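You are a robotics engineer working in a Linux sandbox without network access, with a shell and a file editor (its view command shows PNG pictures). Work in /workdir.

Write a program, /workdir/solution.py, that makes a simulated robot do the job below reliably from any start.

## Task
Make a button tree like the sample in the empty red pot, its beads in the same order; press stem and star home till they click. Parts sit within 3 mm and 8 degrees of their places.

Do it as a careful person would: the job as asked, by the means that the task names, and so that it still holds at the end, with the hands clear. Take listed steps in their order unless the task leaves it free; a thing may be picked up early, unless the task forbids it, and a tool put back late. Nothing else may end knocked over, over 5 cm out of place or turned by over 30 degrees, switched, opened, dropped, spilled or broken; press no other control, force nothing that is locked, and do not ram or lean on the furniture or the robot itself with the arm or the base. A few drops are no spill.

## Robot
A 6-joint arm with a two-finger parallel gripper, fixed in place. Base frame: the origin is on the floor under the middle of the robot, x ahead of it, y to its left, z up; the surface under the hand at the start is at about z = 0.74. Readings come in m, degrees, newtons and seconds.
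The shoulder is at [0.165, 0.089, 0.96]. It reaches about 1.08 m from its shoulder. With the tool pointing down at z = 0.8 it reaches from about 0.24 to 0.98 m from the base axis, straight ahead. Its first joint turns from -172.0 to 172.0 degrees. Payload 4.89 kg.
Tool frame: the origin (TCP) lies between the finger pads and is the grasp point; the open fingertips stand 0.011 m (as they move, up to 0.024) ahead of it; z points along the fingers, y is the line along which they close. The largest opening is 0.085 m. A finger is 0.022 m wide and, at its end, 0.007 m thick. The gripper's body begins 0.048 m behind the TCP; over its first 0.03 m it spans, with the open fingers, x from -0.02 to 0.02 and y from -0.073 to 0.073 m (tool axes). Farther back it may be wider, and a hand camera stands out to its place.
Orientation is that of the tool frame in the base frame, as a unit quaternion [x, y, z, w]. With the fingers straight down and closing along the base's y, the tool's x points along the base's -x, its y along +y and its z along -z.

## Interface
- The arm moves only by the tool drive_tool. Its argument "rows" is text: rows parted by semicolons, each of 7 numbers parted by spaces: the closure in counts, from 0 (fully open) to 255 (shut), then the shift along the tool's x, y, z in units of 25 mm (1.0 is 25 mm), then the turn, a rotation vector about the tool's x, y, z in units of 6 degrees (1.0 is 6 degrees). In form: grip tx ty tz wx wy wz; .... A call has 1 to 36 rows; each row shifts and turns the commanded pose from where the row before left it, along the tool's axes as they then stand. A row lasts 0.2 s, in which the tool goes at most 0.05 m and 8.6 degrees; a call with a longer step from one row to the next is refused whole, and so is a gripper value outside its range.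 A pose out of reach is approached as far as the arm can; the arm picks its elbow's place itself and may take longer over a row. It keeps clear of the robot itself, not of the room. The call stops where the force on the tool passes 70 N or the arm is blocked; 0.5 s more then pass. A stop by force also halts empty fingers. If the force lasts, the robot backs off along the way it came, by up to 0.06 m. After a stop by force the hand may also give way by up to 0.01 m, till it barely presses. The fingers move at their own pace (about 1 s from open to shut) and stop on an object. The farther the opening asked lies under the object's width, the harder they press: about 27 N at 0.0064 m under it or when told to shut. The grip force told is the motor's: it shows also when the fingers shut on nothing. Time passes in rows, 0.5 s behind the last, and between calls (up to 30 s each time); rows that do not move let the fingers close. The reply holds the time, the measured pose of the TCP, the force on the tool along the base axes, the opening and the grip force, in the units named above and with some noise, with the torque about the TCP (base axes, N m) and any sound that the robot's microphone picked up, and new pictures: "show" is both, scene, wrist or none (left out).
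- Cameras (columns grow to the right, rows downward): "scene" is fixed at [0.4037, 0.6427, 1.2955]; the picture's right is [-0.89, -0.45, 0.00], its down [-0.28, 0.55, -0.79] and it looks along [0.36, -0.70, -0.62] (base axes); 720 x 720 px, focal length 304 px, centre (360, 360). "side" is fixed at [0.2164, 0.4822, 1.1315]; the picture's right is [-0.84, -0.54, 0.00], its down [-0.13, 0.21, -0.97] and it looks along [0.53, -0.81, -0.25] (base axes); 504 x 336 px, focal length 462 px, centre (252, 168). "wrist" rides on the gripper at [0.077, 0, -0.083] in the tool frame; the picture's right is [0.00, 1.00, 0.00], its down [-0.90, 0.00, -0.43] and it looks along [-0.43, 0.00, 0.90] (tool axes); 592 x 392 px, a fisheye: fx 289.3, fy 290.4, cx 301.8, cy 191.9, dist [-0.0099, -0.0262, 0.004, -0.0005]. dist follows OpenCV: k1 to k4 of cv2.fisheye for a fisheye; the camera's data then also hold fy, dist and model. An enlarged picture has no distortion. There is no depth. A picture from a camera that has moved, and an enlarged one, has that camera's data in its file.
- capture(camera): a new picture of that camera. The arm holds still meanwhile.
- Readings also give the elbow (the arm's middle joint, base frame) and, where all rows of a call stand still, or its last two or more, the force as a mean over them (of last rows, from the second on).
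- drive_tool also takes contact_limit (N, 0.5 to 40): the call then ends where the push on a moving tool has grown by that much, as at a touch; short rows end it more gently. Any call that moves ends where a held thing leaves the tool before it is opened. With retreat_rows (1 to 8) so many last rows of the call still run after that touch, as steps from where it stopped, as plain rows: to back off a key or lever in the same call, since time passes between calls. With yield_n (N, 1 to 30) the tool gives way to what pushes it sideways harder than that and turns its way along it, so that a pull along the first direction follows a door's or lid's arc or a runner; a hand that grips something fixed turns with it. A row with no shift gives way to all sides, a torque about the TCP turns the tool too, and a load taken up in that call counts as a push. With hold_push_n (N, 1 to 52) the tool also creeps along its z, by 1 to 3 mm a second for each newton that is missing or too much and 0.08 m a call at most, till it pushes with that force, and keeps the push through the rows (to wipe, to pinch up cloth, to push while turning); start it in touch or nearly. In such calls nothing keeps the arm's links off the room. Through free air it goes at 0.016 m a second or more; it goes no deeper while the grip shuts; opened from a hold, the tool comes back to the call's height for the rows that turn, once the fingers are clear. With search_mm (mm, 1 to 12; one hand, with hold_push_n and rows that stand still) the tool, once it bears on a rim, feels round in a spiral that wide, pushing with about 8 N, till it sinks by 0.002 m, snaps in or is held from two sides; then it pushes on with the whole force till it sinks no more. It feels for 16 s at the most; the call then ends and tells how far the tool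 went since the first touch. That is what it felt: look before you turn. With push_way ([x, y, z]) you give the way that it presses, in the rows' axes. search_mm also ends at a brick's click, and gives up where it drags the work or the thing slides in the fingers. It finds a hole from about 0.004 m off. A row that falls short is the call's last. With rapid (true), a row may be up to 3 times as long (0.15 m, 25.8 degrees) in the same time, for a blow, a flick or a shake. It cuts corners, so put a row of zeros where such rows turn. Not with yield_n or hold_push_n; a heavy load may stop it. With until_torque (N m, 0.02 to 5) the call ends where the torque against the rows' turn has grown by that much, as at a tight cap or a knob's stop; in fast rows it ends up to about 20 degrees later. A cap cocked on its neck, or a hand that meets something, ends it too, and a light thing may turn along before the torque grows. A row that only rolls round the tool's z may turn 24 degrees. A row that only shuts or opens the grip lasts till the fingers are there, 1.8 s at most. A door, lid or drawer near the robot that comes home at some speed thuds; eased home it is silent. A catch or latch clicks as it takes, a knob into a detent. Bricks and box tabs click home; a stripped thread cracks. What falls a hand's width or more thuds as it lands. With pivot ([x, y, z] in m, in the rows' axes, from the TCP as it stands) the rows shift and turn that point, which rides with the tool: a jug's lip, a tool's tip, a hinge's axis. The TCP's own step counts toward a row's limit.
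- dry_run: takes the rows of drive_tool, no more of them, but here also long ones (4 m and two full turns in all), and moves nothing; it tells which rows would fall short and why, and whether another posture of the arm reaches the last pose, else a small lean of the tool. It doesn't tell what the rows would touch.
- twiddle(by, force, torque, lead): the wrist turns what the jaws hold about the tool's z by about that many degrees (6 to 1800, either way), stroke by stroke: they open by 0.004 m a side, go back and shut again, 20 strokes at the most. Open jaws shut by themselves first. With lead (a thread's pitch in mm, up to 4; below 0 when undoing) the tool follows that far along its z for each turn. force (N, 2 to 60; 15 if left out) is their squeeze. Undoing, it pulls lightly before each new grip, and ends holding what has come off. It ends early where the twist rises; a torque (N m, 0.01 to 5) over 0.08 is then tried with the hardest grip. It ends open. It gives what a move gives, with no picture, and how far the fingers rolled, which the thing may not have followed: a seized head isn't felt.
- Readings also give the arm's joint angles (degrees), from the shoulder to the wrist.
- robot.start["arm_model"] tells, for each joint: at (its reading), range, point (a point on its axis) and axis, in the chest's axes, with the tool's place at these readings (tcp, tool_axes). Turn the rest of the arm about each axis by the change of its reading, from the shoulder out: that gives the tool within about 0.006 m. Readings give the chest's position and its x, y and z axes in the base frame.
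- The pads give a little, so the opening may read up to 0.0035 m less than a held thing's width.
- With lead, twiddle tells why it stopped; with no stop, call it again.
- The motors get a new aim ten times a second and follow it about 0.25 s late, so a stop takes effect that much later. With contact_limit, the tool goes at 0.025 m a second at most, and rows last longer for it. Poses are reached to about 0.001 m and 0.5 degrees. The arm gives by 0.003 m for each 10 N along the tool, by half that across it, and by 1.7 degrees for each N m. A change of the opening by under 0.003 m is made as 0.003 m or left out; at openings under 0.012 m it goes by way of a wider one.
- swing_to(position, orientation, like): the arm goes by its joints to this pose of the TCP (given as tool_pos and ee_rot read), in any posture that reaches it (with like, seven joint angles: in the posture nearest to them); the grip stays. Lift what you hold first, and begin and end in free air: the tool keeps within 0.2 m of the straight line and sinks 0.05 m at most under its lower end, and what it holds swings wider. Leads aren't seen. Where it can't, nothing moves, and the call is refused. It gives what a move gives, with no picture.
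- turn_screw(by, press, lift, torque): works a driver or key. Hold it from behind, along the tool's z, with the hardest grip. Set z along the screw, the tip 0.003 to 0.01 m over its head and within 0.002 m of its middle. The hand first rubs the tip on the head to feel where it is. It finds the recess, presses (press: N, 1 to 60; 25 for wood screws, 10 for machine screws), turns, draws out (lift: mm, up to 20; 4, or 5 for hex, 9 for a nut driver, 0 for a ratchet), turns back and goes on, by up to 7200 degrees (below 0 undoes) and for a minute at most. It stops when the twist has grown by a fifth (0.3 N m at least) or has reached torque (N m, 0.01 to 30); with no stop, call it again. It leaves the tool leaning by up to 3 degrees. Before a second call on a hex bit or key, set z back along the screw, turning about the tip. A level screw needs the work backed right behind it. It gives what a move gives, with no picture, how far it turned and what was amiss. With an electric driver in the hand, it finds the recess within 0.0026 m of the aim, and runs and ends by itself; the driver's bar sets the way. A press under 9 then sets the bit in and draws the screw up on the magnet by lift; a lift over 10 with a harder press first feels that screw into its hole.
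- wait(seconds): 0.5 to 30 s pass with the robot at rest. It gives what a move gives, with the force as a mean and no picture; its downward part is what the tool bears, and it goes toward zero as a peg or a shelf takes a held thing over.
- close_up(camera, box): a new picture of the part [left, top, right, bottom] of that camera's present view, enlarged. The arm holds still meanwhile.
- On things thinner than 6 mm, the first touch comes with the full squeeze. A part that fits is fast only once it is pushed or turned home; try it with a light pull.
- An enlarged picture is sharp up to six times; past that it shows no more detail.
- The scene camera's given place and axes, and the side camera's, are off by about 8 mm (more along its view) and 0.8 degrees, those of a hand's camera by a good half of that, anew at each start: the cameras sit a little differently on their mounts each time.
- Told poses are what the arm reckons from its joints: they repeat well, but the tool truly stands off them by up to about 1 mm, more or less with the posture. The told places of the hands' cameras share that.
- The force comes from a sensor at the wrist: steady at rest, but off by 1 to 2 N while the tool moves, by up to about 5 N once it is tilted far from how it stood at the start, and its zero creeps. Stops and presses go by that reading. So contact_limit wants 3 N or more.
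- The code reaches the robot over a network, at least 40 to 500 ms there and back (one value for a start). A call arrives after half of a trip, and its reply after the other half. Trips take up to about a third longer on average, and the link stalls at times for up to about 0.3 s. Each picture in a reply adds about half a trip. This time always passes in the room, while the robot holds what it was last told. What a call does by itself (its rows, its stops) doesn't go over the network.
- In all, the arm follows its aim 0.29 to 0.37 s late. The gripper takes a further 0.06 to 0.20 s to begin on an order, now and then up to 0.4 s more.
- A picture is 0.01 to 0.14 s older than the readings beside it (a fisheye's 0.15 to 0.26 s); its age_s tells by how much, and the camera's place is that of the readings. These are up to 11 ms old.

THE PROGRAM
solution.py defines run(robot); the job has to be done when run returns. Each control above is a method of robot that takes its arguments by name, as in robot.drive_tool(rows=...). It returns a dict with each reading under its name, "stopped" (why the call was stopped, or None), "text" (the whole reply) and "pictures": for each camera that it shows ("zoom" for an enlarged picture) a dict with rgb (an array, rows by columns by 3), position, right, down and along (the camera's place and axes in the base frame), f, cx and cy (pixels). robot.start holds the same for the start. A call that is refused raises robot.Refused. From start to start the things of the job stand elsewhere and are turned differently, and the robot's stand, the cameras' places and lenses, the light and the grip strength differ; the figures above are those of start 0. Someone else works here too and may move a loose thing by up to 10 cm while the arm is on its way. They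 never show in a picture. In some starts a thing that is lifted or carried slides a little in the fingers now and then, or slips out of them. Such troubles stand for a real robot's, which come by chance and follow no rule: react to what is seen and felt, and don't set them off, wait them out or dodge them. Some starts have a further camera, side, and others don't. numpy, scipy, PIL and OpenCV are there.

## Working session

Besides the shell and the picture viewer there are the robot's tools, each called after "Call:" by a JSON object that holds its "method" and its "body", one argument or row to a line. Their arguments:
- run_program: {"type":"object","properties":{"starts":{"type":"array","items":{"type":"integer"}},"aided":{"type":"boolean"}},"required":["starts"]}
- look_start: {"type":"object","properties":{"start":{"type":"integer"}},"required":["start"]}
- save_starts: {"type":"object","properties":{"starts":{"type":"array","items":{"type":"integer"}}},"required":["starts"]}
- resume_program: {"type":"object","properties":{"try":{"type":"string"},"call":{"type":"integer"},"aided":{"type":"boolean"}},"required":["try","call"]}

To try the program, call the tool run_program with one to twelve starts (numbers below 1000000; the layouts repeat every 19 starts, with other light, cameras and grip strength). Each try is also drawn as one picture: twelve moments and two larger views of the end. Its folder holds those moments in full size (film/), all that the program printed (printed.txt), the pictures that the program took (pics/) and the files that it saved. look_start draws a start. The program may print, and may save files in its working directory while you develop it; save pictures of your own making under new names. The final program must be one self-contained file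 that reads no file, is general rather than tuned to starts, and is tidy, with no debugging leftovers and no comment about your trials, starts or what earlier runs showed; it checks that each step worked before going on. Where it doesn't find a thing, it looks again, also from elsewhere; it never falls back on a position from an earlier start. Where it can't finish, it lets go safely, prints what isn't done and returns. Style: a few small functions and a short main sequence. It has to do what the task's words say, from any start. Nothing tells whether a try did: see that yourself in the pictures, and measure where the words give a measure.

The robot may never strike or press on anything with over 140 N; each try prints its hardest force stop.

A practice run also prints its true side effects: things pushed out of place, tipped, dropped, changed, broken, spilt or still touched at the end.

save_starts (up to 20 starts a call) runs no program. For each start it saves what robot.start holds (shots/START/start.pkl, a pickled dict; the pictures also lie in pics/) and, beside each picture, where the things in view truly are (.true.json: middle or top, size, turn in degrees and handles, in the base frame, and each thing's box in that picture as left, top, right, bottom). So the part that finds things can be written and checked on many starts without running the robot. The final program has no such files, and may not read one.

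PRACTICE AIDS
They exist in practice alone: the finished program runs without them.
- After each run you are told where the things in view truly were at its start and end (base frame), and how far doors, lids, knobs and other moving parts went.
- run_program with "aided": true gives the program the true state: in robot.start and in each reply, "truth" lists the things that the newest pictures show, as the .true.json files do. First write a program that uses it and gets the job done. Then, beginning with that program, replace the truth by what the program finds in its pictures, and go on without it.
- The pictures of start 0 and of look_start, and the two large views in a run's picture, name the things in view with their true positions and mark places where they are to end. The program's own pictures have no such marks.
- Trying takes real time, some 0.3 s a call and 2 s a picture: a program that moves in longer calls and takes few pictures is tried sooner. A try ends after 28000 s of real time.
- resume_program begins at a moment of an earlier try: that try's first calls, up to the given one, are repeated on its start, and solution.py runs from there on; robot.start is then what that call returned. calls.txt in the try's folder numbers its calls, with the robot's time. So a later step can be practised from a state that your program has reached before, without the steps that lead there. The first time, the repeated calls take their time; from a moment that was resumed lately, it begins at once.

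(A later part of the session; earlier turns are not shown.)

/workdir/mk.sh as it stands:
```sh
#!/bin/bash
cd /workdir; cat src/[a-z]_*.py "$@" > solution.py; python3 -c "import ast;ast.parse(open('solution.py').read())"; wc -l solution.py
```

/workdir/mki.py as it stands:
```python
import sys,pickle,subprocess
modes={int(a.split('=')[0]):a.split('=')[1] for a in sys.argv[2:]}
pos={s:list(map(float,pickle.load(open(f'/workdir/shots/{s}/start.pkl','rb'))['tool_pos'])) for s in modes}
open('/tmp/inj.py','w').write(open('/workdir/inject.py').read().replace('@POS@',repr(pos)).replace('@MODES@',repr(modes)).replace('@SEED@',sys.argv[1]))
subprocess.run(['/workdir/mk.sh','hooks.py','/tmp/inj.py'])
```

```bash
cd /workdir && cat src/e_room.py
```

```text
# ---------------------------------------------------------------- the room and ways through it

CELL = 0.0025
CORNER = np.array([0.1, -0.9, TABLE])
GROUND = CORNER + CELL * np.insert(np.dstack(np.indices((480, 600))), 2, 0, axis=2)
SHOULDER = np.array([0.06, 0.0, 0.96])  # on the first joint's axis
UPPER_ARM, FOREARM = 0.425, 0.392
TALLEST = 0.26  # what stands on the table is lower than the hand is at the start
SPREAD = 0.55  # how far from their middle the kit's parts are looked for
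BLOCKED = 1e4  # the cost of a pose that touches something or is out of reach


@dataclass(eq=False)
class Thing:
    name: str
    shape: Shape
    place: np.ndarray
    axes: np.ndarray
    colour: np.ndarray = None

    @property
    def upright(self):
        return self.axes[2, 2] > 0.9

    def along(self, length):
        """The point on its axis that lies so far over its middle."""
        return self.place + length * self.axes[:, 2]

    def spine(self):
        reach = max(self.shape.half - self.shape.radius, 0)
        return self.along(np.linspace(-reach, reach, int(2 * reach / 0.02) + 2)[:, None])


def is_green(tint):
    return (tint[..., 1] > 0.43) & (tint[..., 1] > 1.3 * tint[..., 2])


def is_red(tint):
    return (tint[..., 1] < 0.295) & (tint[..., 0] > 0.39) & (tint[..., 1] < 1.2 * tint[..., 2])


def is_pale(tint):
    return norm(tint - 1 / 3) < 0.09


def is_wood(tint):
    return (tint[..., 0] > 0.38) & (tint[..., 0] < 0.55) & (tint[..., 2] < 0.29) & (tint[..., 1] > 0.28)


def is_gold(tint):
    return (tint[..., 2] < 0.17) & (tint[..., 1] > 0.28) & (tint[..., 0] > 0.45)


def arm_heading(wrist):
    return yaw_of(wrist - SHOULDER) - np.degrees(np.arcsin(np.minimum(0.134 / apart(wrist, SHOULDER), 1)))


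def arm_posture(tcp, axes):
    """Ball centres along wrist and forearm, and by how many degrees the joints keep off their ends."""
    x, y, z = np.moveaxis(axes, -1, 0)
    wrist = tcp - 0.242 * z
    out, left = heading(arm_heading(wrist)), heading(arm_heading(wrist) + 90)
    link = unit(np.cross(z, left))
    end = wrist - 0.1 * link - 0.127 * left
    ahead, rise = ((end - SHOULDER) * out).sum(-1), end[..., 2] - SHOULDER[2]
    cosine = (ahead ** 2 + rise ** 2 - UPPER_ARM ** 2 - FOREARM ** 2) / (2 * UPPER_ARM * FOREARM)
    bend = np.arccos(np.clip(cosine, -1, 1))
    lean = np.arctan2(ahead, rise) - np.arctan2(FOREARM * np.sin(bend), UPPER_ARM + FOREARM * np.cos(bend))
    elbow = SHOULDER + UPPER_ARM * (out * np.sin(lean)[..., None] + UP * np.cos(lean)[..., None])
    pitch = np.degrees(lean + bend + np.arctan2(link[..., 2], (link * out).sum(-1)))
    roll = np.degrees(np.arctan2((link * y).sum(-1), -(link * x).sum(-1)))
    off_body = np.minimum(np.maximum(22 - arm_heading(wrist), np.degrees(lean) + 10), 120 + arm_heading(wrist))
    off_axis = (apart(wrist, SHOULDER) - 0.16) / 0.003
    spare = np.min([np.degrees(bend) - 14, 150 - np.degrees(bend), 215 - pitch, pitch - 20, 168 - abs(roll),
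                    60 - np.degrees(np.arcsin(abs((z * left).sum(-1)))), off_body, off_axis], 0)
    forearm = [end + share * (elbow - end) for share in (-0.02, 0.1, 0.22, 0.35, 0.5, 0.7, 1)]
    balls = [wrist, wrist - 0.06 * link, wrist - 0.115 * link, end + 0.075 * left, *forearm]
    return np.stack(balls, -2), spare


ARM_RADII = [0.062, 0.048, 0.048, 0.048] + [0.072] * 7


def hand_balls(gap):
    """Balls (x, y, z, radius) in the tool frame that cover the fingers, the gripper and the camera."""
    tip, pad = finger_reach(gap), gap / 2
    finger = [(0.006, pad + 0.004, tip - 0.005, 0.006), (-0.006, pad + 0.004, tip - 0.005, 0.006),
              (0, pad + 0.005, tip - 0.02, 0.012), (0, pad + 0.013, tip - 0.043, 0.017),
              (0, 0.04 + 0.4 * pad, -0.058, 0.02)]
    body = [(0, 0, z, 0.043) for z in (-0.09, -0.12, -0.15, -0.19)]
    fittings = [(0.083, 0, -0.096, 0.023), (0.055, 0, -0.115, 0.015), (-0.043, 0, -0.11, 0.028)]
    return np.array(finger + [(x, -y, z, r) for x, y, z, r in finger] + body + fittings)


class Room:
    """The table's free top, the walls round it and what stands on it."""

    def __init__(self, first):
        ahead = GROUND[120:280, 280:440]
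        self.table_colour = np.median(pixels(first.rgb, first.project(ahead))[first.shows(ahead)], 0)
        self.things, self.mishaps, self.yaw = [], [], 0.0
        self.clutter = None  # what covered the table, apart from the kit, when the work began
        self.carve([first])
        covered = GROUND[self.taken]
        self.middle = np.percentile(covered[self.share(is_green, covered + 0.009 * UP) > 0.5], [10, 90], 0).mean(0)

    def tint(self, rgb):
        """A colour's shares of red, green and blue, with the light's own cast taken out."""
        relative = (rgb + 4.0) / (self.table_colour + 4)
        return relative / relative.sum(-1, keepdims=True)

    def bare_table(self, picture):
        rgb = cv2.GaussianBlur(picture.rgb.astype(np.float32), (0, 0), 0.8)
        off = self.tint(rgb) - 1 / 3
        alike = (norm(off) < 0.035) & (off[..., 1] > -0.009)
        light = rgb[..., 1] / np.median(rgb[..., 1][alike])
        alike &= (light > 0.25) & (light < 1.2 * ndimage.grey_opening(light, 15)) & (light < 1.5) & (rgb.max(-1) < 225)
        weight, green = (ndimage.gaussian_filter(v, 15) for v in (alike * 1.0, alike * off[..., 1]))
        bare = ndimage.binary_opening(alike & (off[..., 1] > green / (weight + 1e-6) - 0.0045))
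        patches = ndimage.label(bare)[0]
        return (bare & (np.bincount(patches.ravel())[patches] > 300)).astype(np.float32)

    def carve(self, pictures):
        """Space is free wherever some picture shows bare table through it."""
        self.views = [(picture, self.bare_table(picture)) for picture in pictures]
        labels = ndimage.label(self.is_free(GROUND + 0.006 * UP))[0]
        top = labels == np.argmax(np.bincount(labels[labels > 0]))
        rows, columns = top[top.sum(1) > 40], top.T[top.sum(0) > 40]
        near, right = (np.percentile(lines.argmax(1), 20) for lines in (columns, rows))
        far, left = (lines.shape[1] - np.percentile(lines[:, ::-1].argmax(1), 20) for lines in (columns, rows))
        low, high = CORNER[:2] + CELL * np.array([[near, right], [far, left]])
        within = ((GROUND[..., :2] > low + 0.005) & (GROUND[..., :2] < high - 0.008)).all(-1)
        self.low, self.high = low - 0.007, high + 0.004  # the blurred border does not count as bare
        self.taken = ndimage.binary_opening(within & (labels == 0), iterations=2)
        self.lids, self.field = [], None
        for thing in list(self.things):
            self.note(thing)

    def forget(self, *things):
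        self.things = [other for other in self.things if other not in things]

    def note(self, thing):
        """Takes a measured thing in place of its rough outline; of the star's holder, the foot stays."""
        self.forget(thing)
        self.things.append(thing)
        self.lids += [(spot, thing.shape.radius + 0.02, 0) for spot in thing.spine()
                      if thing.shape not in (STEM, STAR) or not thing.upright]
        if thing.shape is STAR and thing.upright:
            self.lids.append((thing.place, 0.1, thing.place[2] - STAR.half - TABLE))
        self.field = None

    def share(self, test, points):
        """In what share of the views the colour at each point passes the test."""
        shown = np.array([picture.shows(points) for picture, _ in self.views])
        passed = [test(self.tint(pixels(picture.rgb, picture.project(points)))) for picture, _ in self.views]
        return (shown & passed).sum(0) / (shown.sum(0) + 0.5)

    def is_free(self, points):
        return np.max([pixels(bare, picture.project(points)) for picture, bare in self.views], 0) > 0.5

    def unexplained(self, margin):
        """What covers the table farther than `margin` from all known things."""
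        return self.taken & np.all([apart(GROUND, thing.place) > thing.shape.radius + margin for thing in self.things], 0)

    def distance_field(self):
        """Distances to whatever covers the table and is not a known thing, in cells of 5 x 5 x 10 mm."""
        ground, column = GROUND[::2, ::2], self.taken[::2, ::2].copy()
        lid = np.full(column.shape, TALLEST)
        for place, radius, height in self.lids:
            lid[(apart(ground, place) < radius) & (lid > height)] = height
        solid = np.zeros(column.shape + (40,), bool)
        for level in range(40):
            column &= 0.01 * level < lid
            solid[..., level] = column
            column[column] = ~self.is_free(ground[column] + 0.01 * (level + 0.5) * UP)
        return ndimage.distance_transform_edt(~solid, sampling=(2 * CELL, 2 * CELL, 0.01))

    def clearance(self, points, ignore):
        """Distance from each point to the nearest wall or thing."""
        if self.field is None:
            self.field = self.distance_field()
        cells = (points - CORNER) / [2 * CELL, 2 * CELL, 0.01]
        room = ndimage.map_coordinates(self.field, np.moveaxis(cells, -1, 0), order=1, mode="nearest")
        x, y, z = np.moveaxis(points, -1, 0)
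        room = np.min([room, self.high[0] - x, self.high[1] - y, y - self.low[1]], 0)
        for thing in self.things:
            if thing not in ignore:
                top = thing.place[2] + thing.shape.depth(-thing.axes)
                for cx, cy, _ in [thing.place] if thing.upright else thing.spine():
                    beside = np.maximum(np.hypot(x - cx, y - cy) - thing.shape.radius, 0)
                    room = np.minimum(room, np.hypot(beside, np.maximum(z - top, 0)))
        return room

    def risk(self, poses, gap, load=None, ignore=(), margin=0.025):
        """A cost for each pose that grows near anything in the room, a joint's end or an earlier mishap."""
        balls = hand_balls(gap)
        if load:
            balls = np.vstack([balls, np.insert(load.spine(), 3, min(load.shape.radius, 0.02), axis=1)])
        tcp, axes = poses[..., :3], tool_axes(poses)
        arm, spare = arm_posture(tcp, axes)
        centres = np.concatenate([tcp[..., None, :] + balls[:, :3] @ np.swapaxes(axes, -1, -2), arm], -2)
        radii = np.r_[balls[:, 3], ARM_RADII]
        over_table = centres[..., 2] - TABLE + margin * (np.arange(len(radii)) < 10)
        room = np.minimum(self.clearance(centres, [load, *ignore]), over_table) - radii
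        soft = 4 * (np.maximum(1 - room / margin, 0) ** 3).sum(-1) + 4 * np.maximum(1 - spare / 10, 0) ** 2
        for pose in self.mishaps:
            soft = soft + 30 * ((norm(tcp - pose[:3]) < 0.03) & (axes[..., 2] @ tool_axes(pose)[:, 2] > 0.98))
        return soft + BLOCKED * ((room.min(-1) < 0) | (spare < 0))

    def way(self, start, goal, gap, load):
        """The corners of a clear path: up, across (by a detour if need be) and down."""
        start, goal = (wound(pose, arm_heading(pose[:3])) for pose in (start, goal))
        random, options = np.random.default_rng(0), []
        floor, tight = min(start[2], goal[2]), self.risk(start, gap, load) >= BLOCKED
        for trial in range(400):
            height = floor + (0.03 * trial if trial < 14 else random.uniform(0, 0.35))
            first, last = (shifted(pose, UP * max(height - pose[2], 0)) for pose in (start, goal))
            corners = [first, last, goal]
            if trial >= 14:
                corners.insert(1, (first + last) / 2 + random.normal(0, [0.12, 0.12, 0.04, 25, 15]))
                first[2], last[2] = (random.uniform(pose[2], max(height, pose[2])) for pose in (start, goal))
            poses = np.vstack([between(a, b, 0.012, 3) for a, b in zip([start, *corners], corners)])
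            risks = self.risk(poses, gap, load, margin=0.04)
            leaving = np.argmin(risks[:5] >= BLOCKED) if tight else 0
            options.append((risks.sum() + 0.5 * len(poses), risks[leaving:].max() >= BLOCKED, corners))
            _, blocked, corners = min(options, key=lambda option: option[0])
            if not blocked and trial in (13, 100, 399):
                return corners
        raise Failed("there is no clear way for the arm")
```

```bash
cd /workdir && cat src/f_find.py
```

```text
# ---------------------------------------------------------------- finding things

NAMES = {STEM: "stem", REEL: "reel", BEAD: "bead", STAR: "star"}
GOOD, FAIR, SURE = 0.3, 0.4, 0.5  # shares of matching edges; the less is known of a thing, the more it takes
OVERVIEW = np.array([0.5, 0.0, 1.18, 0.0, 15.0])
LEANS = np.arange(-60, 61, 5.0)
YAWS, TILTS = (a.ravel() for a in np.meshgrid(np.arange(-180, 171, 10.0), LEANS))
RING = heading(np.arange(0, 360, 30.0))
COLUMN = np.linspace(0, 1, 10)[:, None] * UP

# What the tall things look like from afar: colours, and where they are from the thing's foot.
RED_RIM = is_red, 0.0425 * RING + 0.046 * UP
EMPTY_POT_MARKS = RED_RIM, (is_pale, 0.02 * RING + 0.046 * UP)
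SAMPLE_MARKS = RED_RIM, (is_green, 0.075 * UP + 0.1 * COLUMN)
STAR_MARKS = (is_gold, 0.035 * UP + 0.025 * COLUMN),


def go(hand, room, goal):
    """Travels round whatever is in the way."""
    arrived = hand.follow(*room.way(hand.pose, goal, hand.gap, hand.load))
    check_hold(hand)
    if not arrived or norm(hand.pose[:3] - goal[:3]) > 0.005:
        room.mishaps += [hand.pose, goal]
        raise Failed(f"the arm was held up ({hand.stopped})")


def check_hold(hand):
    if hand.load and hand.gap < hand.picked_gap - 0.004:
        name, hand.load = hand.load.name, None
        hand.jaws(hand.picked_gap + 0.016)  # it may still be caught between the fingers
        raise Failed(f"the {name} slipped out")


def cheapest(options, costs, what):
    if costs.min() >= BLOCKED:
        raise Failed(f"the arm has no room to {what}")
    return options[np.argmin(costs)]


def face(hand, room, point, distance, yaw, tilt, side=15.0):
    """Brings the camera to that distance from the point, as nearly as it can with this yaw and tilt."""
    sight = np.array([-np.sin(np.radians(side)), 0, np.cos(np.radians(side))])
    poses = posed(point, CAMERA + distance * sight, YAWS, TILTS)
    lines = point - (tool_axes(poses) @ sight)[:, None] * np.linspace(0.08, distance, 20)[:, None]
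    costs = room.risk(poses, hand.gap, hand.load, margin=0.04) + 20 * (room.clearance(lines, ()).min(1) < 0.008)
    costs += (norm(heading(YAWS) - heading(yaw)) / 0.6) ** 2 + ((TILTS - tilt) / 8) ** 2
    go(hand, room, cheapest(poses, costs, "look"))


def survey(hand, room, yaw=0.0):
    """Maps the table anew from six places; till the next map, things are looked at with this yaw."""
    go(hand, room, OVERVIEW)
    pictures, room.yaw = [hand.look()], yaw
    near_edge = np.array([room.low[0] + 0.08, room.middle[1], TABLE])
    for spot in [near_edge, *(room.middle + 0.18 * heading(np.array([220.0, 320, 40, 140]) - yaw))]:
        face(hand, room, spot, 0.48, yaw, tilt=-20 if spot is near_edge else -10)
        pictures.append(hand.look())
    room.carve(pictures)


def look_round(hand, room, spot):
    """Adds nearer views of the spot to the map."""
    pictures = [picture for picture, _ in room.views]
    for yaw, tilt in ((-60, 20), (0, -15), (60, 20)):
        face(hand, room, spot, 0.33, yaw, tilt)
        pictures.append(hand.look())
    room.carve(pictures)


def search(hand, room, what, finder, *details, afresh=False):
    """Runs the finder on the map, and on new maps from other sides till it has a result."""
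    for yaw in (0.0, -40.0, 40.0):
        try:
            if yaw or afresh:
                survey(hand, room, yaw)
            if found := finder(hand, room, *details):
                return found
        except Failed as trouble:
            print(f"Looking again: {trouble}.")
    raise GiveUp(f"{what} cannot be found")


def likeliest(room, marks):
    """The three spots on the table, clear of known pots, that best show the marks."""
    spots = GROUND[room.taken & (apart(GROUND, room.middle) < SPREAD)]
    scores = np.prod([room.share(test, spots[:, None] + offsets).mean(1) for test, offsets in marks], 0)
    for pot in (thing for thing in room.things if thing.shape is POT):
        scores[apart(spots, pot.place) < 0.06] = 0
    for _ in range(3):
        if scores.max() > 0.08:
            near = apart(spots, spots[np.argmax(scores)])
            yield spots[(near < 0.03) & (scores > 0.93 * scores.max())].mean(0)
            scores[near < 0.06] = 0


def measure(hand, thing, freedom, slack=0.016, enough=GOOD, others=()):
    """Looks closely where the thing should be and corrects its place; False if it is not there.

    `others` lists further guesses at its place and axes.
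    """
    head = STEM.half - 0.012 if thing.shape is STEM else 0
    picture = hand.close_up(thing.along(head), thing.shape.radius + slack)
    keep = (lambda points: points[:, 2] > head - 0.015) if head else None
    place, axes, match = best_fit(fit(picture, thing.shape, place, axes, freedom, keep)
                                  for place, axes in [(thing.place, thing.axes), *others])
    if match > enough:
        thing.place, thing.axes = place, axes
    return match > enough


def find_pot(hand, room, marks):
    for spot in likeliest(room, marks):
        pot = Thing("pot", POT, spot + POT.half * UP, UPRIGHT)
        face(hand, room, pot.place, 0.42, room.yaw, tilt=10)
        if measure(hand, pot, level(0.012) + slides(UP * 0.003), slack=0.04):
            pot.place[2] = TABLE + POT.half
            return pot


def calibrate(hand, room, pot):
    """Finds how the camera sits on the hand, and the pot's place; False if the views of the pot disagree."""
    pictures, sightings = [], []
    for yaw, tilt, distance, side in ((0, 0, 0.33, 25), (0, 25, 0.22, 25), (-70, -20, 0.27, 8), (-130, 15, 0.22, 10),
                                      (0, -25, 0.17, 25), (70, 10, 0.2, 20), (130, -20, 0.3, 30)):
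        face(hand, room, pot.place, distance, yaw, tilt, side)
        pictures.append(hand.close_up(pot.place, 0.075))
        place, _, match = fit(pictures[-1], POT, pot.place, UPRIGHT, slides(*UPRIGHT * 0.009))
        sightings.append((place - pictures[-1].eye) @ pictures[-1].axes)
        if match < GOOD:
            return False

    def misfit(guess):
        for picture in pictures:
            picture.place(guess[:6])
        seen = np.array([(guess[6:] - picture.eye) @ picture.axes for picture in pictures])
        off = (seen - sightings) / [0.3 * MM, 0.3 * MM, 0.5 * MM]
        return np.r_[off.ravel(), guess[:3] / (5 * MM), guess[3:6] / 0.01, (guess[8] - TABLE - POT.half) / MM]

    result = least_squares(misfit, np.r_[hand.camera_error, pot.place])
    if abs(result.fun[:-7]).max() > 4:
        return False
    hand.camera_error, pot.place = result.x[:6], at_height(result.x[6:], TABLE + POT.half)
    for picture, _ in room.views:
        picture.place(hand.camera_error)
    room.carve([picture for picture, _ in room.views])
    return True


def find_empty_pot(hand, room):
    pot = find_pot(hand, room, EMPTY_POT_MARKS)
    if pot:
        room.note(pot)
        if calibrate(hand, room, pot):
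            return pot
        room.forget(pot)


def find_star(hand, room):
    for spot in likeliest(room, STAR_MARKS):
        place = spot + (0.026 + STAR.half) * UP
        face(hand, room, place, 0.33, room.yaw, tilt=15)
        picture, freedom = hand.close_up(place, 0.04), level(0.004) + turns(UP * 0.2)
        place, axes, match = best_fit(fit(picture, STAR, place, axes, freedom) for axes in spun(UPRIGHT, 180))
        if match > SURE:
            return Thing("star", STAR, place, axes)


def find_stem(hand, room):
    """The stem stands in one holder with the star, before one of its faces."""
    star = find_star(hand, room)
    for side in (0.052, -0.052) if star else ():
        stem = Thing("stem", STEM, at_height(star.place + side * star.axes[:, 1], TABLE + 0.006 + STEM.half), UPRIGHT)
        face(hand, room, stem.along(STEM.half), 0.22, room.yaw, tilt=10)
        if measure(hand, stem, level(0.003), enough=FAIR):
            return stem


def spun(axes, span):
    """The axes, turned about the vertical in steps of 30 degrees."""
    return [rotation(UP * turn) @ axes for turn in np.radians(np.arange(0, span, 30))]


def fallen(shape):
    """The ways other than its own in which a part can lie."""
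    if shape is STAR:
        turned = [(0, 0, 0), (94, 0, 0), (0, 72, 0), (0, 144, 0)]
        return [axes for turn in np.radians(turned) for axes in spun(rotation(turn), 360)]
    on_side = rotation([0, np.pi / 2, 0])
    return spun(on_side, 360) + [FLIPPED] if shape in BUTTONS else spun(on_side, 180)


def bead_colour(room, picture, middle, heights):
    """The colour of a bead's near side at these heights above its middle, without its glare."""
    ways = heading(yaw_of(picture.eye - middle) + np.linspace(-60, 60, 13))
    points = np.vstack([middle + np.sqrt(0.01 ** 2 - z ** 2) * ways + z * UP for z in heights])
    return room.tint(np.percentile(pixels(picture.rgb, picture.project(points)), 20, 0))


def best_guess(picture, guesses, freedom, keep=None):
    """Fits each (shape, place, axes) and returns the best as a thing, with its match.

    A round part that is not upright shows fewer edges, which fit more easily, so it counts less.
    """
    fits = []
    for shape, place, axes in guesses:
        place, axes, match = fit(picture, shape, place, axes, freedom, keep)
        thing = Thing(NAMES.get(shape, "button"), shape, place, axes)
        fits.append((thing, match if thing.upright or shape is STAR else 0.85 * match))
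    return max(fits, key=lambda result: result[1])


def identify(hand, room, spot, guesses):
    """The part at the spot, if one of the guesses (shape, axes) fits it."""
    face(hand, room, spot, 0.33, room.yaw, tilt=5)
    picture = hand.close_up(spot + 0.008 * UP, max(shape.radius for shape, _ in guesses) + 0.022)
    guesses = [(shape, spot + shape.depth(axes) * UP, axes) for shape, axes in guesses]
    part, match = best_guess(picture, guesses, level(0.005) + turns(UP * 0.15))
    part.colour = bead_colour(room, picture, part.place, (0.002, 0.004, 0.006))
    if match > (FAIR if part.shape is BEAD or not part.upright else SURE):
        return part


def unknown_blobs(room, covered, near):
    """(spot, upright parts that are of its size) for the round patches that are not known yet, the nearest first."""
    inside = ndimage.gaussian_filter(ndimage.distance_transform_edt(covered), 1) * CELL
    peaks = (inside == ndimage.maximum_filter(inside, 9)) & (inside > 0.003)
    for spot, radius in sorted(zip(GROUND[peaks], inside[peaks] + 0.001), key=lambda blob: apart(blob[0], near)):
        if not any(apart(spot, thing.place) < thing.shape.radius + 0.003 for thing in room.things):
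            yield spot, [shape for shape in (REEL, BEAD, *BUTTONS) if -0.008 < shape.radius - radius < 0.01]


def find_parts(hand, room, wanted):
    """Notes parts of the wanted shapes and strikes them off that list; True once it is empty."""
    for spot, shapes in unknown_blobs(room, room.taken, room.middle):
        if apart(spot, room.middle) < SPREAD and any(shape in wanted for shape in shapes):
            part = identify(hand, room, spot, [(shape, UPRIGHT) for shape in shapes])
            if part and part.shape in wanted:
                room.note(part)
                wanted.remove(part.shape)
    return not wanted


def find_lost_part(hand, room, thing, tree):
    """Tries the newly covered spots that have the thing's colour, then the tree's ledges, however it may lie there."""
    test = {STAR: is_gold, REEL: is_wood, BEAD: lambda tint: norm(tint - thing.colour) < 0.12}.get(thing.shape, is_green)

    def shows_colour(spot):
        return room.share(test, spot + 0.008 * UP + np.vstack([0.004 * RING, 0.008 * RING])).mean()

    spots = list(unknown_blobs(room, room.unexplained(0) & ~room.clutter, thing.place))
    for ledge in [tree[0], *[part for part in tree if part.shape in BUTTONS][-1:]]:
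        radii = np.linspace(0.012, ledge.shape.radius, 6)[:, None, None]
        spots.append((max((ledge.along(ledge.shape.half) + radii * RING).reshape(-1, 3), key=shows_colour), []))
    for spot, shapes in spots:
        if shows_colour(spot) > 0.1:
            guesses = [(shape, UPRIGHT) for shape in {*shapes, thing.shape}]
            part = identify(hand, room, spot, guesses + [(thing.shape, axes) for axes in fallen(thing.shape)])
            if part and part.shape is thing.shape and (part.shape is not BEAD or test(part.colour)):
                return part


def wooden_line(room, ground):
    """The middle and direction of the clearest thin, wooden line a little over these spots of the table."""
    masks = [(picture, ndimage.white_tophat(np.float32(is_wood(room.tint(picture.rgb))), 11)) for picture, _ in room.views]

    def share(points):
        shown = np.array([picture.shows(points) for picture, _ in masks])
        return (shown * [pixels(mask, picture.project(points)) for picture, mask in masks]).sum(0) / (shown.sum(0) + 1)

    layers = (ground + height * UP for height in np.arange(0, 0.07, CELL))
    spots = np.random.default_rng(0).permutation(np.vstack([layer[share(layer) > 0.6] for layer in layers]))[:400]
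    ends = spots[np.argwhere(np.triu(abs(norm(spots[:, None] - spots) - 0.13) < 0.06))]
    if not len(ends):
        raise Failed("no stem shows on the table")
    scores = (share(np.linspace(ends[:, 0], ends[:, 1], 20)) - 0.4).mean(0) * norm(ends[:, 1] - ends[:, 0])
    first, last = ends[np.argmax(scores)]
    return (first + last) / 2, unit(last - first)


def find_fallen_stem(hand, room):
    """Looks at wooden lines: from above for their place, then from the side for their slope."""
    on_table = ((GROUND[..., :2] > room.low + 0.02) & (GROUND[..., :2] < room.high)).all(-1)
    ground = GROUND[on_table & (apart(GROUND, room.middle) < SPREAD) & ~ndimage.binary_dilation(room.clutter, iterations=4)]
    for _ in range(3):
        rough, _ = wooden_line(room, ground)
        look_round(hand, room, rough)
        place, way = wooden_line(room, ground[apart(ground, rough) < 0.16])
        ground, across = ground[apart(ground, rough) > 0.1], unit(np.cross(UP, way))
        face(hand, room, place, 0.36, room.yaw, tilt=-15)
        picture = hand.close_up(place, 0.12)
        freedom = slides(way * 0.012, across * 0.004, UP * 0.003) + turns(UP * 0.03, across * 0.03)
        guesses = [np.transpose([np.cross(across, tip), across, tip]) for tip in (way, -way)]
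        place, axes, match = best_fit(fit(picture, STEM, place, axes, freedom) for axes in guesses)
        face(hand, room, place, 0.33, yaw=yaw_of(across * np.sign(across[0])), tilt=25)
        freedom = slides(way * 0.003, across * 0.001, UP * 0.004) + turns(across * 0.05, UP * 0.005)
        place, axes, match = fit(hand.close_up(place, 0.11), STEM, place, axes, freedom)
        if match > FAIR:
            return Thing("stem", STEM, place, axes)


def find_stem_in_pot(hand, room, pot):
    """The stem, if it leans in the mouth of the pot's hole."""
    stem = Thing("stem", STEM, pot.along(POT.half - 0.008 + STEM.half), UPRIGHT)
    face(hand, room, stem.place, 0.38, room.yaw, tilt=20)
    freedom = slides(UP * 0.002) + turns(*UPRIGHT[:2] * 0.07, arm=STEM.half * UP)
    stem.place, stem.axes, match = fit(hand.close_up(stem.place, 0.085), STEM, stem.place, UPRIGHT, freedom)
    if match > FAIR:
        return stem


def find_loose(hand, room, thing, tree):
    if thing.shape is STEM:
        return find_stem_in_pot(hand, room, tree[0]) or find_stem(hand, room) or find_fallen_stem(hand, room)
    return thing.shape is STAR and find_star(hand, room) or find_lost_part(hand, room, thing, tree)


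def find_again(hand, room, thing, tree):
    """Searches the table for a thing that is not where it was."""
    found = search(hand, room, f"the {thing.name}", find_loose, thing, tree, afresh=True)
    thing.place, thing.axes = found.place, found.axes
    room.note(thing)


# ---------------------------------------------------------------- reading a tree

LAYERS = [REEL] + [shape for disc in BUTTONS for shape in (disc, BEAD)]
SEATS = TABLE + 2 * POT.half + np.cumsum([2 * shape.half for shape in LAYERS]) - [shape.half for shape in LAYERS]


def read_tree(hand, room, pot, yaw):
    """Looks at a whole tree from the side: its beads' colours from the bottom up, if all buttons sit right."""
    middle = at_height(pot.place, SEATS[4])
    face(hand, room, middle, 0.3, yaw, tilt=55)
    picture, colours = hand.close_up(middle, 0.11), []
    for shape, seat in zip(LAYERS[1::2], SEATS[1::2]):
        place, _, match = fit(picture, shape, at_height(middle, seat), UPRIGHT, level(0.002) + slides(UP * 0.002),
                              keep=lambda points: norm(points[:, :2]) > shape.radius - 0.004)
        if match < GOOD or abs(place[2] - seat) > 0.005:
            return None
        colours.append(bead_colour(room, picture, place + (shape.half + BEAD.half) * UP, (-0.004, -0.003, -0.002)))
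    return colours


def tree_readings(hand, room, pot):
    """The colours of a tree's beads, from one side after another."""
    for yaw in yaw_of(pot.place - SHOULDER) + np.array([0, -35, 35]):
        try:
            if colours := read_tree(hand, room, pot, yaw):
                yield colours
        except Failed as trouble:
            print(f"Looking again: {trouble}.")


def alike(colours, beads):
    """The beads, in the order that matches these colours best."""
    unlike = norm(np.array(colours)[:, None] - [bead.colour for bead in beads])
    return [beads[k] for k in linear_sum_assignment(unlike ** 2)[1]]


def beads_like(hand, room, sample):
    """The loose beads, in the order of the sample's."""
    beads = [thing for thing in room.things if thing.shape is BEAD]
    for colours in tree_readings(hand, room, sample):
        return alike(colours, beads)
```

```bash
cd /workdir && cat src/g_build.py
```

```text
# ---------------------------------------------------------------- picking up

FINGER = 0.011  # half a finger's width
PALM = 0.045  # how far behind the TCP the stem's tip may come
TIP = TABLE + 0.208  # the height of the stem's tip when it is home
HOVER = 0.025 * UP  # from the tree's top to the foot of what is about to go on
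UPRIGHT_GRIP = {STEM: 0.057, STAR: -0.003, REEL: -0.002}  # where the fingertips end, over the middle
LYING_GRIP = {STEM: 0.06, STAR: 0.0065}  # where the fingers take it, along its axis


def lies_flat(thing):
    """Whether it is the star, on one of its faces."""
    return thing.shape is STAR and abs(thing.axes[2, 1]) > 0.7


def grip_width(thing):
    return 2 * STAR.radius if lies_flat(thing) else thing.shape.width


def grasps(thing, yaws, tilts):
    """Poses whose lower fingertip corner comes just past the place where the thing is taken."""
    if thing.upright:
        corner, half = thing.along(UPRIGHT_GRIP.get(thing.shape, -0.012)), thing.shape.half
    else:
        corner, half = thing.along(LYING_GRIP.get(thing.shape, 0)) - 0.012 * UP, 0
    tilt = np.radians(tilts)
    inset = np.clip(0.3 * half / (abs(np.tan(tilt)) + 1e-9), 0.003, FINGER)
    offset = np.stack([np.copysign(FINGER - inset * np.cos(tilt), tilt), 0 * tilt,
                       finger_reach(grip_width(thing)) + inset * abs(np.sin(tilt))], -1)
    bottom = thing.place[2] - thing.shape.depth(thing.axes)
    return posed(at_height(corner, max(corner[2], bottom)), offset, yaws, tilts)


def square_yaws(thing):
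    """All yaws, counted from one at which the fingers close squarely on the thing, and which of them are askew."""
    on_edge = thing.shape is STAR and not lies_flat(thing)
    way = np.cross(thing.axes[:, 1], UP) if on_edge else thing.axes[:, 2]
    return YAWS + yaw_of(way), abs(np.sin(np.radians(YAWS))) * norm(way[:2]) > 0.03


def reach_costs(hand, room, thing, poses):
    return sum(room.risk(shifted(poses, approach(thing) * share), hand.gap, ignore=[thing]) for share in (0, 0.5, 1))


def approach(thing):
    return UP * (0.056 if thing.shape is STEM else 0.04)


def proper_grasp(hand, room, thing, target):
    """The grasp that has room, and leans least, both here and with the thing held upright over the target."""
    axis, (yaws, askew) = thing.axes[:, 2], square_yaws(thing)
    poses = grasps(thing, yaws, TILTS)
    costs = reach_costs(hand, room, thing, poses) + BLOCKED * askew
    costs += (TILTS / 8) ** 2 * np.where(TILTS < 0, 1.5, 1) + norm(heading(yaws) - heading(0.0)) ** 2
    above = Thing(thing.name, thing.shape, target + thing.shape.half * UP + HOVER, UPRIGHT)
    there = room.risk(grasps(above, YAWS, TILTS), grip_width(thing), ignore=[thing]).reshape(len(LEANS), -1).min(1)
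    later = (TILTS + np.degrees(np.arctan2(heading(yaws) @ axis, axis[2])) + 180) % 360 - 180
    costs += np.minimum(np.interp(later, LEANS, there), 100) + (later / 8) ** 2 + 100 * np.maximum(abs(later) / 60 - 1, 0)
    costs += 40 * (thing.shape is STEM) * (later < -20)  # the camera would look along it
    if costs.min() < BLOCKED:
        return poses[np.argmin(costs)]


def makeshift_grasp(hand, room, thing):
    """Any grasp that has room, off its place or askew, to get the thing out of a tight spot."""
    yaws, askew = square_yaws(thing)
    options, costs = [], []
    for share in (-1, -0.5, 0, 0.5, 1):
        step = (share - 1) * 0.07 * thing.axes[:, 2] if thing.shape is STEM else share * 0.007 * heading(yaws)
        options.append(grasps(thing, yaws, TILTS))
        options[-1][:, :3] += step
        costs.append(reach_costs(hand, room, thing, options[-1]) + (TILTS / 8) ** 2 + 20 * share ** 2
                     + askew * (BLOCKED if thing.shape in LYING_GRIP else 20))
    if np.min(costs) >= BLOCKED:
        raise GiveUp(f"the {thing.name} lies where the hand has no room")
    return np.vstack(options)[np.argmin(costs)]


def grip(hand, room, thing, grasp):
    """Looks at the thing from just above the grasp, takes it and lifts it."""
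    width, opening, planned = grip_width(thing), hand.gap, thing.place
    go(hand, room, shifted(grasp, approach(thing)))
    if not measure(hand, thing, level(0.004) + turns(UP * 0.03 * (thing.upright or thing.shape is not STEM))):
        room.forget(thing)
        raise Failed(f"the {thing.name} is not where it was")
    if apart(planned, thing.place) > 0.006:
        room.note(thing)
        raise Failed(f"the {thing.name} has shifted")
    grasp = shifted(grasp, thing.place - planned)
    hand.follow(shifted(grasp, 0.8 * approach(thing)))
    hand.follow(grasp, stride=0.004, contact_limit=4)
    askew = abs(hand.axes[:, 1] @ thing.axes[:, 2]) > 0.1
    if hand.pose[2] < grasp[2] + 0.003:
        hand.jaws(0 if askew else max(width - 0.012, 0))
    room.forget(thing)
    if not 0.004 < hand.gap < opening - 0.004 or not askew and abs(hand.gap - width) > 0.004:
        room.mishaps.append(grasp)
        hand.jaws(opening)
        hand.shift(approach(thing))
        raise Failed(f"the fingers missed the {thing.name}")
    place, axes = (thing.place - hand.pose[:3]) @ hand.axes * [1, 0, 1], hand.axes.T @ thing.axes
    squaring = np.cross(axes[:, 2], axes[:, 2] * [1, askew, 1])  # by the pads
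    hand.load = Thing(thing.name, thing.shape, place, rotation(squaring) @ axes)
    hand.picked_gap = hand.gap
    hand.shift(0.035 * UP, stride=0.007)
    check_hold(hand)


def pick(hand, room, thing, target):
    hand.jaws(grip_width(thing) + (0.025 if thing.shape is STEM else 0.016))
    if (grasp := proper_grasp(hand, room, thing, target)) is None:
        look_round(hand, room, thing.place)
        grasp = proper_grasp(hand, room, thing, target)
    if grasp is None:
        hand.jaws(grip_width(thing) + 0.01)
        grip(hand, room, thing, makeshift_grasp(hand, room, thing))
        lay_aside(hand, room, thing)
    grip(hand, room, thing, grasp)


def let_go(hand, rise):
    hand.load = None
    hand.jaws(hand.gap + 0.016)
    hand.shift(rise * UP, stride=0.015)


def set_down(hand, room):
    """Lays the load on a free part of the table, turned so that it can be taken better; returns the spot."""
    load, spots = hand.load, GROUND[::8, ::8][GROUND[::8, ::8, 0] > room.low[0] + 0.18]
    spot = spots[np.argmax(np.minimum(room.clearance(spots, ()), 0.1) - 0.1 * apart(spots, room.middle))]
    turned = tool_axes(posed(spot, np.zeros(3), YAWS, TILTS)) @ load.axes
    poses = posed(np.array([spot + load.shape.depth(axes) * UP for axes in turned]), load.place, YAWS, TILTS)
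    axis = turned[:, :, 2]
    awkward = 1000 * abs(axis[:, 2]) + 20 * axis[:, 0] if load.shape is STEM else -200 * axis[:, 2]
    costs = room.risk(poses, hand.gap) + room.risk(shifted(poses, 0.035 * UP), hand.gap, load) + awkward
    pose = cheapest(poses, costs, f"put the {load.name} down")
    go(hand, room, shifted(pose, 0.035 * UP))
    hand.follow(shifted(pose, -0.004 * UP), stride=0.002, contact_limit=3)
    let_go(hand, 0.08)
    return spot


def lay_aside(hand, room, thing):
    thing.place = set_down(hand, room)
    raise Failed(f"the {thing.name} has to be taken anew")


def measure_load(hand):
    """Corrects how the held thing sits between the fingers; True if it shows, and upright."""
    load, (x, y, z) = hand.load, hand.axes.T
    place, axes = hand.pose[:3] + hand.axes @ load.place, hand.axes @ load.axes
    if load.shape is STEM:  # seen nearly end on, it does not show how far it stands out
        freedom = slides(x * 0.001, y * 0.0005) + turns(y * 0.04, x * 0.005, arm=place - hand.pose[:3])
    else:
        freedom = slides(x * 0.002, y * 0.0005, z * 0.003) + turns(y * 0.04, x * 0.005)
    picture = hand.close_up(place, max(load.shape.radius, 0.7 * load.shape.half) + 0.012)
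    guesses = [(load.shape, place, axes @ side) for side in ([UPRIGHT, FLIPPED] if load.shape in BUTTONS else [UPRIGHT])]
    seen, match = best_guess(picture, guesses, freedom, keep=lambda points: points[:, 2] < 0.04)
    if match > GOOD:
        load.place, load.axes = (seen.place - hand.pose[:3]) @ hand.axes, hand.axes.T @ seen.axes
    return match > GOOD and seen.upright


# ---------------------------------------------------------------- putting on the tree

PRESS = {STEM: 11, STAR: 18}  # newtons that make it click
FEEL_ROUND = MM * np.array([(0, 0), (2.5, 0), (-2.5, 0), (0, 2.5), (0, -2.5), (5, 0), (-5, 0)])  # ahead and aside


def seat_of(tree, shape):
    """The height of the next piece's middle when it is home."""
    return TIP - STEM.half if shape is STEM else TIP + 0.01 if shape is STAR else SEATS[len(tree) - 2]


def top_of(tree):
    """Where the next piece goes on: the pot's hole, and then the stem's tip."""
    return tree[:2][-1].along(tree[:2][-1].shape.half)


def holding_at(hand, point, yaw):
    """The pose that holds the load upright with its foot at the point."""
    axis = hand.load.axes[:, 2]
    return posed(point, hand.load.along(-hand.load.shape.half), yaw, np.degrees(np.arctan2(-axis[0], -axis[2])))


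def foot_of_load(hand):
    return hand.pose[:3] + hand.axes @ hand.load.along(-hand.load.shape.half)


def lower(hand, foot, stride, force=4):
    """Feels its way till the load's foot is at that point, or something bears it."""
    hand.shift(foot - foot_of_load(hand), stride=stride, contact_limit=force)
    check_hold(hand)


def measure_top(hand, tree):
    """Finds the pot's hole, or the stem's tip, which has some play."""
    if len(tree) == 1:
        return measure(hand, tree[0], level(0.003))
    pot, stem = tree[:2]
    stem.place, stem.axes = at_height(pot.place, TIP - STEM.half), UPRIGHT
    found = measure(hand, stem, level(0.001) + turns(*UPRIGHT[:2] * 0.012, arm=0.08 * UP))
    return found and apart(top_of(tree), pot.place) < 0.01


def look_at_top(hand, room, tree, distance, yaw):
    """Measures the tree's top; if it is not there, searches the table for the pot."""
    face(hand, room, top_of(tree), distance, yaw, tilt=10)
    if not measure_top(hand, tree):
        room.forget(*tree)
        pot = search(hand, room, "the pot", find_pot, [RED_RIM], afresh=True)
        moved = apart(pot.place, tree[0].place) > 0.004
        for thing in tree:
            thing.place, thing.axes = at_height(pot.place, thing.place[2]), UPRIGHT
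            room.note(thing)
        if moved:
            raise Failed("the pot is not where it was")


def choose_yaw(hand, room, tree):
    """The yaw with the most room for putting the load on; None if it cannot be held upright there."""
    yaws, top = np.unique(YAWS), top_of(tree)
    poses = holding_at(hand, top + HOVER, yaws)
    costs = room.risk(poses, hand.gap, hand.load, tree) + (yaws / 60) ** 2
    for depth in (0, 0.025 if hand.load.shape in PRESS else 0.06):
        costs += room.risk(holding_at(hand, top - depth * UP, yaws), hand.gap, ignore=tree)
    if costs.min() < BLOCKED and abs(poses[0, 4]) < 75 and abs(hand.load.axes[1, 2]) < 0.1:
        return yaws[np.argmin(costs)]


def start_on(hand, room, tree, yaw):
    """Lines the load up with the tree's top and feels it on, a few millimetres deep; False if it is badly held."""
    look_at_top(hand, room, tree, 0.14 + 2 * hand.load.shape.half, yaw)
    top, depth = top_of(tree), 0.005 if hand.load.shape is STAR else 0.012
    go(hand, room, holding_at(hand, top + HOVER, yaw))
    if not measure_load(hand):
        return False
    hand.follow(holding_at(hand, top + 0.01 * UP, yaw), stride=0.012)
    for offset in FEEL_ROUND @ heading(yaw + np.array([0, 90])):
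        lower(hand, top + offset + 0.003 * UP, 0.003)
        lower(hand, top + offset - depth * UP, 0.001)
        if foot_of_load(hand)[2] < top[2] - 0.55 * depth:
            return True
        hand.shift((top[2] + 0.01 - foot_of_load(hand)[2]) * UP, stride=0.004)
    raise Failed(f"the {hand.load.name} does not go on")


def press_home(hand, tree):
    """Presses the held stem or star straight down till it clicks; False if it does not."""
    shape, clicks = hand.load.shape, hand.clicks
    home = at_height(tree[0].place if shape is STAR else foot_of_load(hand), seat_of(tree, shape) - shape.half)
    lower(hand, home + 0.005 * UP, 0.002)
    for limit in (PRESS[shape], PRESS[shape] + 6):
        if hand.clicks == clicks:
            lower(hand, home - 0.016 * UP, 0.001, limit)
    return hand.clicks > clicks


def slide_down(hand, tree):
    """Leads the held part down the stem as far as the palm allows."""
    shape = hand.load.shape
    deepest = TIP - (PALM + hand.load.place[2]) / np.cos(np.radians(hand.pose[4]))
    lower(hand, at_height(tree[0].place, max(deepest, seat_of(tree, shape) + 0.001) - shape.half), 0.003)


def put_on(hand, room, tree, thing):
    yaw = choose_yaw(hand, room, tree)
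    if yaw is None or not start_on(hand, room, tree, yaw):
        lay_aside(hand, room, thing)
    if thing.shape not in PRESS:
        slide_down(hand, tree)
    elif not press_home(hand, tree):
        hand.shift(0.05 * UP, stride=0.004)
        lay_aside(hand, room, thing)
    let_go(hand, TIP + 0.08 - hand.pose[2])


def sits_on(hand, room, tree, thing, yaw):
    """Looks whether the thing is on the tree, and notes it there if so; the star may still stand proud."""
    seat, proud = at_height(tree[0].place, seat_of(tree, thing.shape)), 0.014 * (thing.shape is STAR)
    seen = Thing(thing.name, thing.shape, seat, UPRIGHT)
    room.note(seen)
    try:
        face(hand, room, seen.along(thing.shape.half), 0.2, yaw, tilt=25)
    finally:
        room.forget(seen)
    others = [(seat + rise * UP, axes) for rise in (0, proud / 2, proud) for axes in spun(UPRIGHT, 180) if proud]
    if not measure(hand, seen, level(0.0015) + slides(UP * 0.002) + turns(UP * 0.15), others=others):
        return False
    if apart(seen.place, seat) > 0.007 or not -0.006 < seen.place[2] - seat[2] < 0.006 + proud:
        return False
    thing.place, thing.axes = seat, seen.axes
    room.note(thing)
    return True


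def bring(hand, room, tree, thing):
    """Fetches the thing and puts it on the tree, starting over if it gets away."""
    for _ in range(24):
        try:
            if hand.load:
                put_on(hand, room, tree, thing)
            elif thing in room.things:
                pick(hand, room, thing, top_of(tree))
            elif any(sits_on(hand, room, tree, thing, hand.pose[3] + turn) for turn in (0, 50)):
                return
            else:
                look_at_top(hand, room, tree, TIP + 0.2 - top_of(tree)[2], 0.0)
                find_again(hand, room, thing, tree)
        except Failed as trouble:
            print(f"Once more: {trouble}.")
    raise GiveUp(f"the {thing.name} could not be put on")


def press_from_top(hand, room, thing):
    """Presses on the thing's top with the shut fingertips."""
    hand.jaws(0)
    poses = posed(thing.along(thing.shape.half + 0.025), [0, 0, finger_reach(0)], YAWS, TILTS)
    above = cheapest(poses, room.risk(poses, 0) + (TILTS / 3) ** 2 + (YAWS / 60) ** 2, "press")
    go(hand, room, above)
    hand.follow(shifted(above, -0.037 * UP), stride=0.001, contact_limit=25)
    hand.follow(above, stride=0.01)


def add(hand, room, tree, thing):
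    """Makes the thing the tree's next piece; stem and star have to click."""
    clicks = hand.clicks
    bring(hand, room, tree, thing)
    for _ in range(2):
        if thing.shape in PRESS and hand.clicks == clicks:
            press_from_top(hand, room, thing)
    if thing.shape in PRESS and hand.clicks == clicks:
        raise GiveUp(f"the {thing.name} did not click")
    tree.append(thing)


# ---------------------------------------------------------------- the job

SAMPLE_TREE = Shape([(0, -100), (30, -100), (30, 100), (0, 100)])  # the room that it takes


def take_stock(hand, room):
    """Finds the pot and returns it with its pieces in the order in which they go on."""
    survey(hand, room)
    sample = search(hand, room, "the sample", find_pot, SAMPLE_MARKS)
    room.note(sample)
    room.note(Thing("sample tree", SAMPLE_TREE, sample.along(0.12), UPRIGHT))
    pot = search(hand, room, "the empty pot", find_empty_pot)
    stem = search(hand, room, "the stem", find_stem)
    room.note(stem)
    star = search(hand, room, "the star", find_star)
    room.note(star)
    search(hand, room, "a part", find_parts, list(LAYERS))
    room.clutter = room.unexplained(0.01)
    beads = iter(search(hand, room, "the order of the beads", beads_like, sample))
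    by_shape = {thing.shape: thing for thing in room.things}
    return pot, [stem] + [next(beads) if shape is BEAD else by_shape[shape] for shape in LAYERS] + [star]


def check_tree(hand, room, tree):
    beads = [thing for thing in tree if thing.shape is BEAD]
    if not any(alike(colours, beads) == beads for colours in tree_readings(hand, room, tree[0])):
        raise GiveUp("the finished tree does not look like the sample")


def withdraw(hand, room):
    """Puts down whatever is held and takes the hand clear."""
    try:
        if hand.load:
            set_down(hand, room)
        go(hand, room, OVERVIEW)
    except (Failed, hand.robot.Refused) as trouble:
        print(f"The hand stays where it is: {trouble}.")


def run(robot):
    hand = Hand(robot)
    hand.follow(shifted(hand.pose, UP * (OVERVIEW[2] - hand.pose[2])), OVERVIEW)
    room, tree = Room(hand.look()), []
    try:
        pot, pieces = take_stock(hand, room)
        tree.append(pot)
        for piece in pieces:
            add(hand, room, tree, piece)
        check_tree(hand, room, tree)
        print("The tree is done.")
    except (Failed, GiveUp, robot.Refused) as trouble:
        print(f"The tree is not done, as {trouble}. {len(tree[1:])} of its {len(LAYERS) + 2} pieces are on.")
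    withdraw(hand, room)
```

```bash
cd /workdir && cat hooks.py inject.py && python3 mki.py 3 101=reel,star,stem 103=stem,only
```

```text
# ======== development hooks
import pickle, time, traceback, os
np.set_printoptions(precision=4,suppress=True,linewidth=170)
_S=dict(t=0,truth={},n=0,hand=None)
def LOG(*a):
    with open('log.txt','a') as f: f.write('%6.1f '%_S['t']+' '.join(str(x) for x in a)+'\n')
def _name(sh):
    for k,v in globals().items():
        if v is sh: return k
    return 'B%d'%round(sh.radius*2000) if sh in BUTTONS else '?'
_TN={'POT':'pot','STEM':'tree stem','STAR':'tree star','BEAD':'barrel bead','REEL':'trunk reel'}
_read=Hand.read
def read(self,r):
    _read(self,r); _S['t']=r['time_s']; _S['hand']=self; self.force=np.array(r['wrist_force'])
    for l in r['text'].split('\n'):
        if 'leant' in l or 'out of reach' in l: LOG('  NOTE',l); print('NOTE',_S['t'],l[:120])
    if r['stopped'] or r.get('heard'): LOG('  stop:',r['stopped'],'heard',r.get('heard'),'F',self.force,'pose',self.pose,'gap',self.gap)
Hand.read=read
class _Spy:
    def __init__(s,r): s.r=r; s.start=r.start; s.Refused=r.Refused
    def __getattr__(s,k):
        def f(**kw):
            out=getattr(s.r,k)(**kw); _S['calls']=_S.get('calls',0)+1
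            if out.get('truth'): _S['truth']=out['truth']
            return out
        return f
_fit=fit
def fit(picture,shape,place,axes,freedom,keep=None):
    p,R,m=_fit(picture,shape,place,axes,freedom,keep); _S['n']+=1; nm=_name(shape); tr=''
    c=[t for t in _S['truth'] if _TN.get(nm,'tree button') in t['name']]
    if c:
        t=min(c,key=lambda t:norm(p-t['centre'])); tr='ERR %s tilt %s'%(((p-t['centre'])*1e3).round(1),t['tilt'])
    LOG('  fit#%d %s m=%.2f at %s moved %s ax %s'%(_S['n'],nm,m,p,((p-place)*1e3).round(1),np.degrees(R[:2,2]).round(1)),tr)
    im=picture.rgb[:,:,::-1].copy(); pts,_=shape.edges((picture.eye-p)@R); P=p+pts@R.T
    P=P[picture.shows(P)&(keep(pts) if keep else True)]
    for u,v in picture.project(P): cv2.circle(im,(int(u*16),int(v*16)),10,(255,255,0),-1,cv2.LINE_AA,4)
    cv2.putText(im,'#%d %s %.2f'%(_S['n'],nm,m),(5,25),0,0.8,(0,0,255),2)
    cv2.imwrite('fit%03d.jpg'%_S['n'],im,[1,80])
    _S.setdefault('fits',[]).append(dict(n=_S['n'],shape=nm,place=place,axes=axes,freedom=freedom,out=(p,R,m),tcp=picture.tcp,tool=picture.tool,gap=picture.gap,err=_S['hand'].camera_error,call=_S['calls'],data={k:v for k,v in picture.data.items() if k!='rgb'}))
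    return p,R,m
def _wrap(name):
    f=globals()[name]
    def g(*a,**k):
        LOG(name,*[(x.name,x.place) if isinstance(x,Thing) else x for x in a if not isinstance(x,(Hand,Room,Picture,tuple,list,Shape,set)) and not callable(x) and np.size(x)<8],'call',_S.get('calls'))
        try: out=f(*a,**k)
        except (Failed,GiveUp) as e: LOG('!!!',name,'Failed:',e); raise
        if name in('read_tree',): LOG('   ->',None if out is None else np.round(out,2).tolist())
        if name=='identify' and out: LOG('   ->',out.name,out.colour.round(2),out.axes[:,2].round(2))
        if name=='sits_on' and not out: LOG('   -> NOT ON')
        if name=='lower': LOG('   -> foot off',((foot_of_load(a[0])-a[1])*1e3).round(1),'F',a[0].force)
        if name=='calibrate': LOG('   ->',a[0].camera_error*1e3,a[2].place)
        if name=='survey': LOG('   ->',a[1].low,a[1].high,a[1].middle); _S['room']=a[1]
        return out
    globals()[name]=g
for _n in 'go survey calibrate identify read_tree pick add start_on find_again find_fallen_stem look_at_top find_stem_in_pot look_round check_tree lower press_home press_from_top set_down lay_aside makeshift_grasp sits_on straighten put_on withdraw'.split():
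    if _n in globals(): _wrap(_n)
_run=run
def run(robot):
    t=time.process_time()
    try: _run(_Spy(robot))
    except Exception as e: LOG(traceback.format_exc()); print("CRASH",repr(e))
    finally:
        import resource; LOG('END rss',resource.getrusage(0).ru_maxrss//1024,'cpu',round(time.process_time()-t),'calls',_S.get('calls')); pickle.dump(_S.get('fits'),open('fits.pkl','wb'))

# ======== development: deliberate drops
_POS=@POS@
_MODES=@MODES@
_I=dict(mode='',done=[],arm=None,rng=None)
_drive=Hand.drive
def drive(self,steps,**o):
    if _I['arm'] is None or not self.load: return _drive(self,steps,**o)
    if _I['arm']>=len(steps): _I['arm']-=len(steps); return _drive(self,steps,**o)
    k=_I['arm']; _I['arm']=None; op=int(round(255*(1-min(self.gap+0.012,OPEN)/OPEN)))
    LOG('  INJECT drop at row',k,'of',len(steps),self.load.name)
    rows='; '.join(f"{self.closure if i<k else op} "+' '.join(f'{v:.4f}' for v in s) for i,s in enumerate(steps[:k+4]))
    self.read(self.robot.drive_tool(rows=rows)); self.closure=op; _drive(self,[[0]*6]); self.stopped='injected'; self.picked_gap=self.gap+0.0045
Hand.drive=drive
_put_on=put_on
def put_on(hand,room,tree,thing):
    if thing not in _I['done'] and thing.name in _I['mode']:
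        _I['done'].append(thing); _I['arm']=int(_I['rng'].integers(*((40,60) if 'late' in _I['mode'] else (4,36))))
    try: return _put_on(hand,room,tree,thing)
    finally: _I['arm']=None
_add=add
def add(hand,room,tree,thing):
    if 'flip' in _I['mode'] and thing.name=='button': thing.axes=rotation([0,np.pi,0])
    try: return _add(hand,room,tree,thing)
    finally:
        if 'only' in _I['mode'] and thing.name=='stem': raise Failed('test over')
_run2=run
def run(robot):
    p=np.array(robot.start['tool_pos']); s=min(_POS,key=lambda s:norm(p-_POS[s])); _I['mode']=_MODES.get(s,''); _I['rng']=np.random.default_rng(int(p[0]*1e4)+@SEED@)
    LOG('MODE',s,_I['mode']); _run2(robot)
1464 solution.py
```

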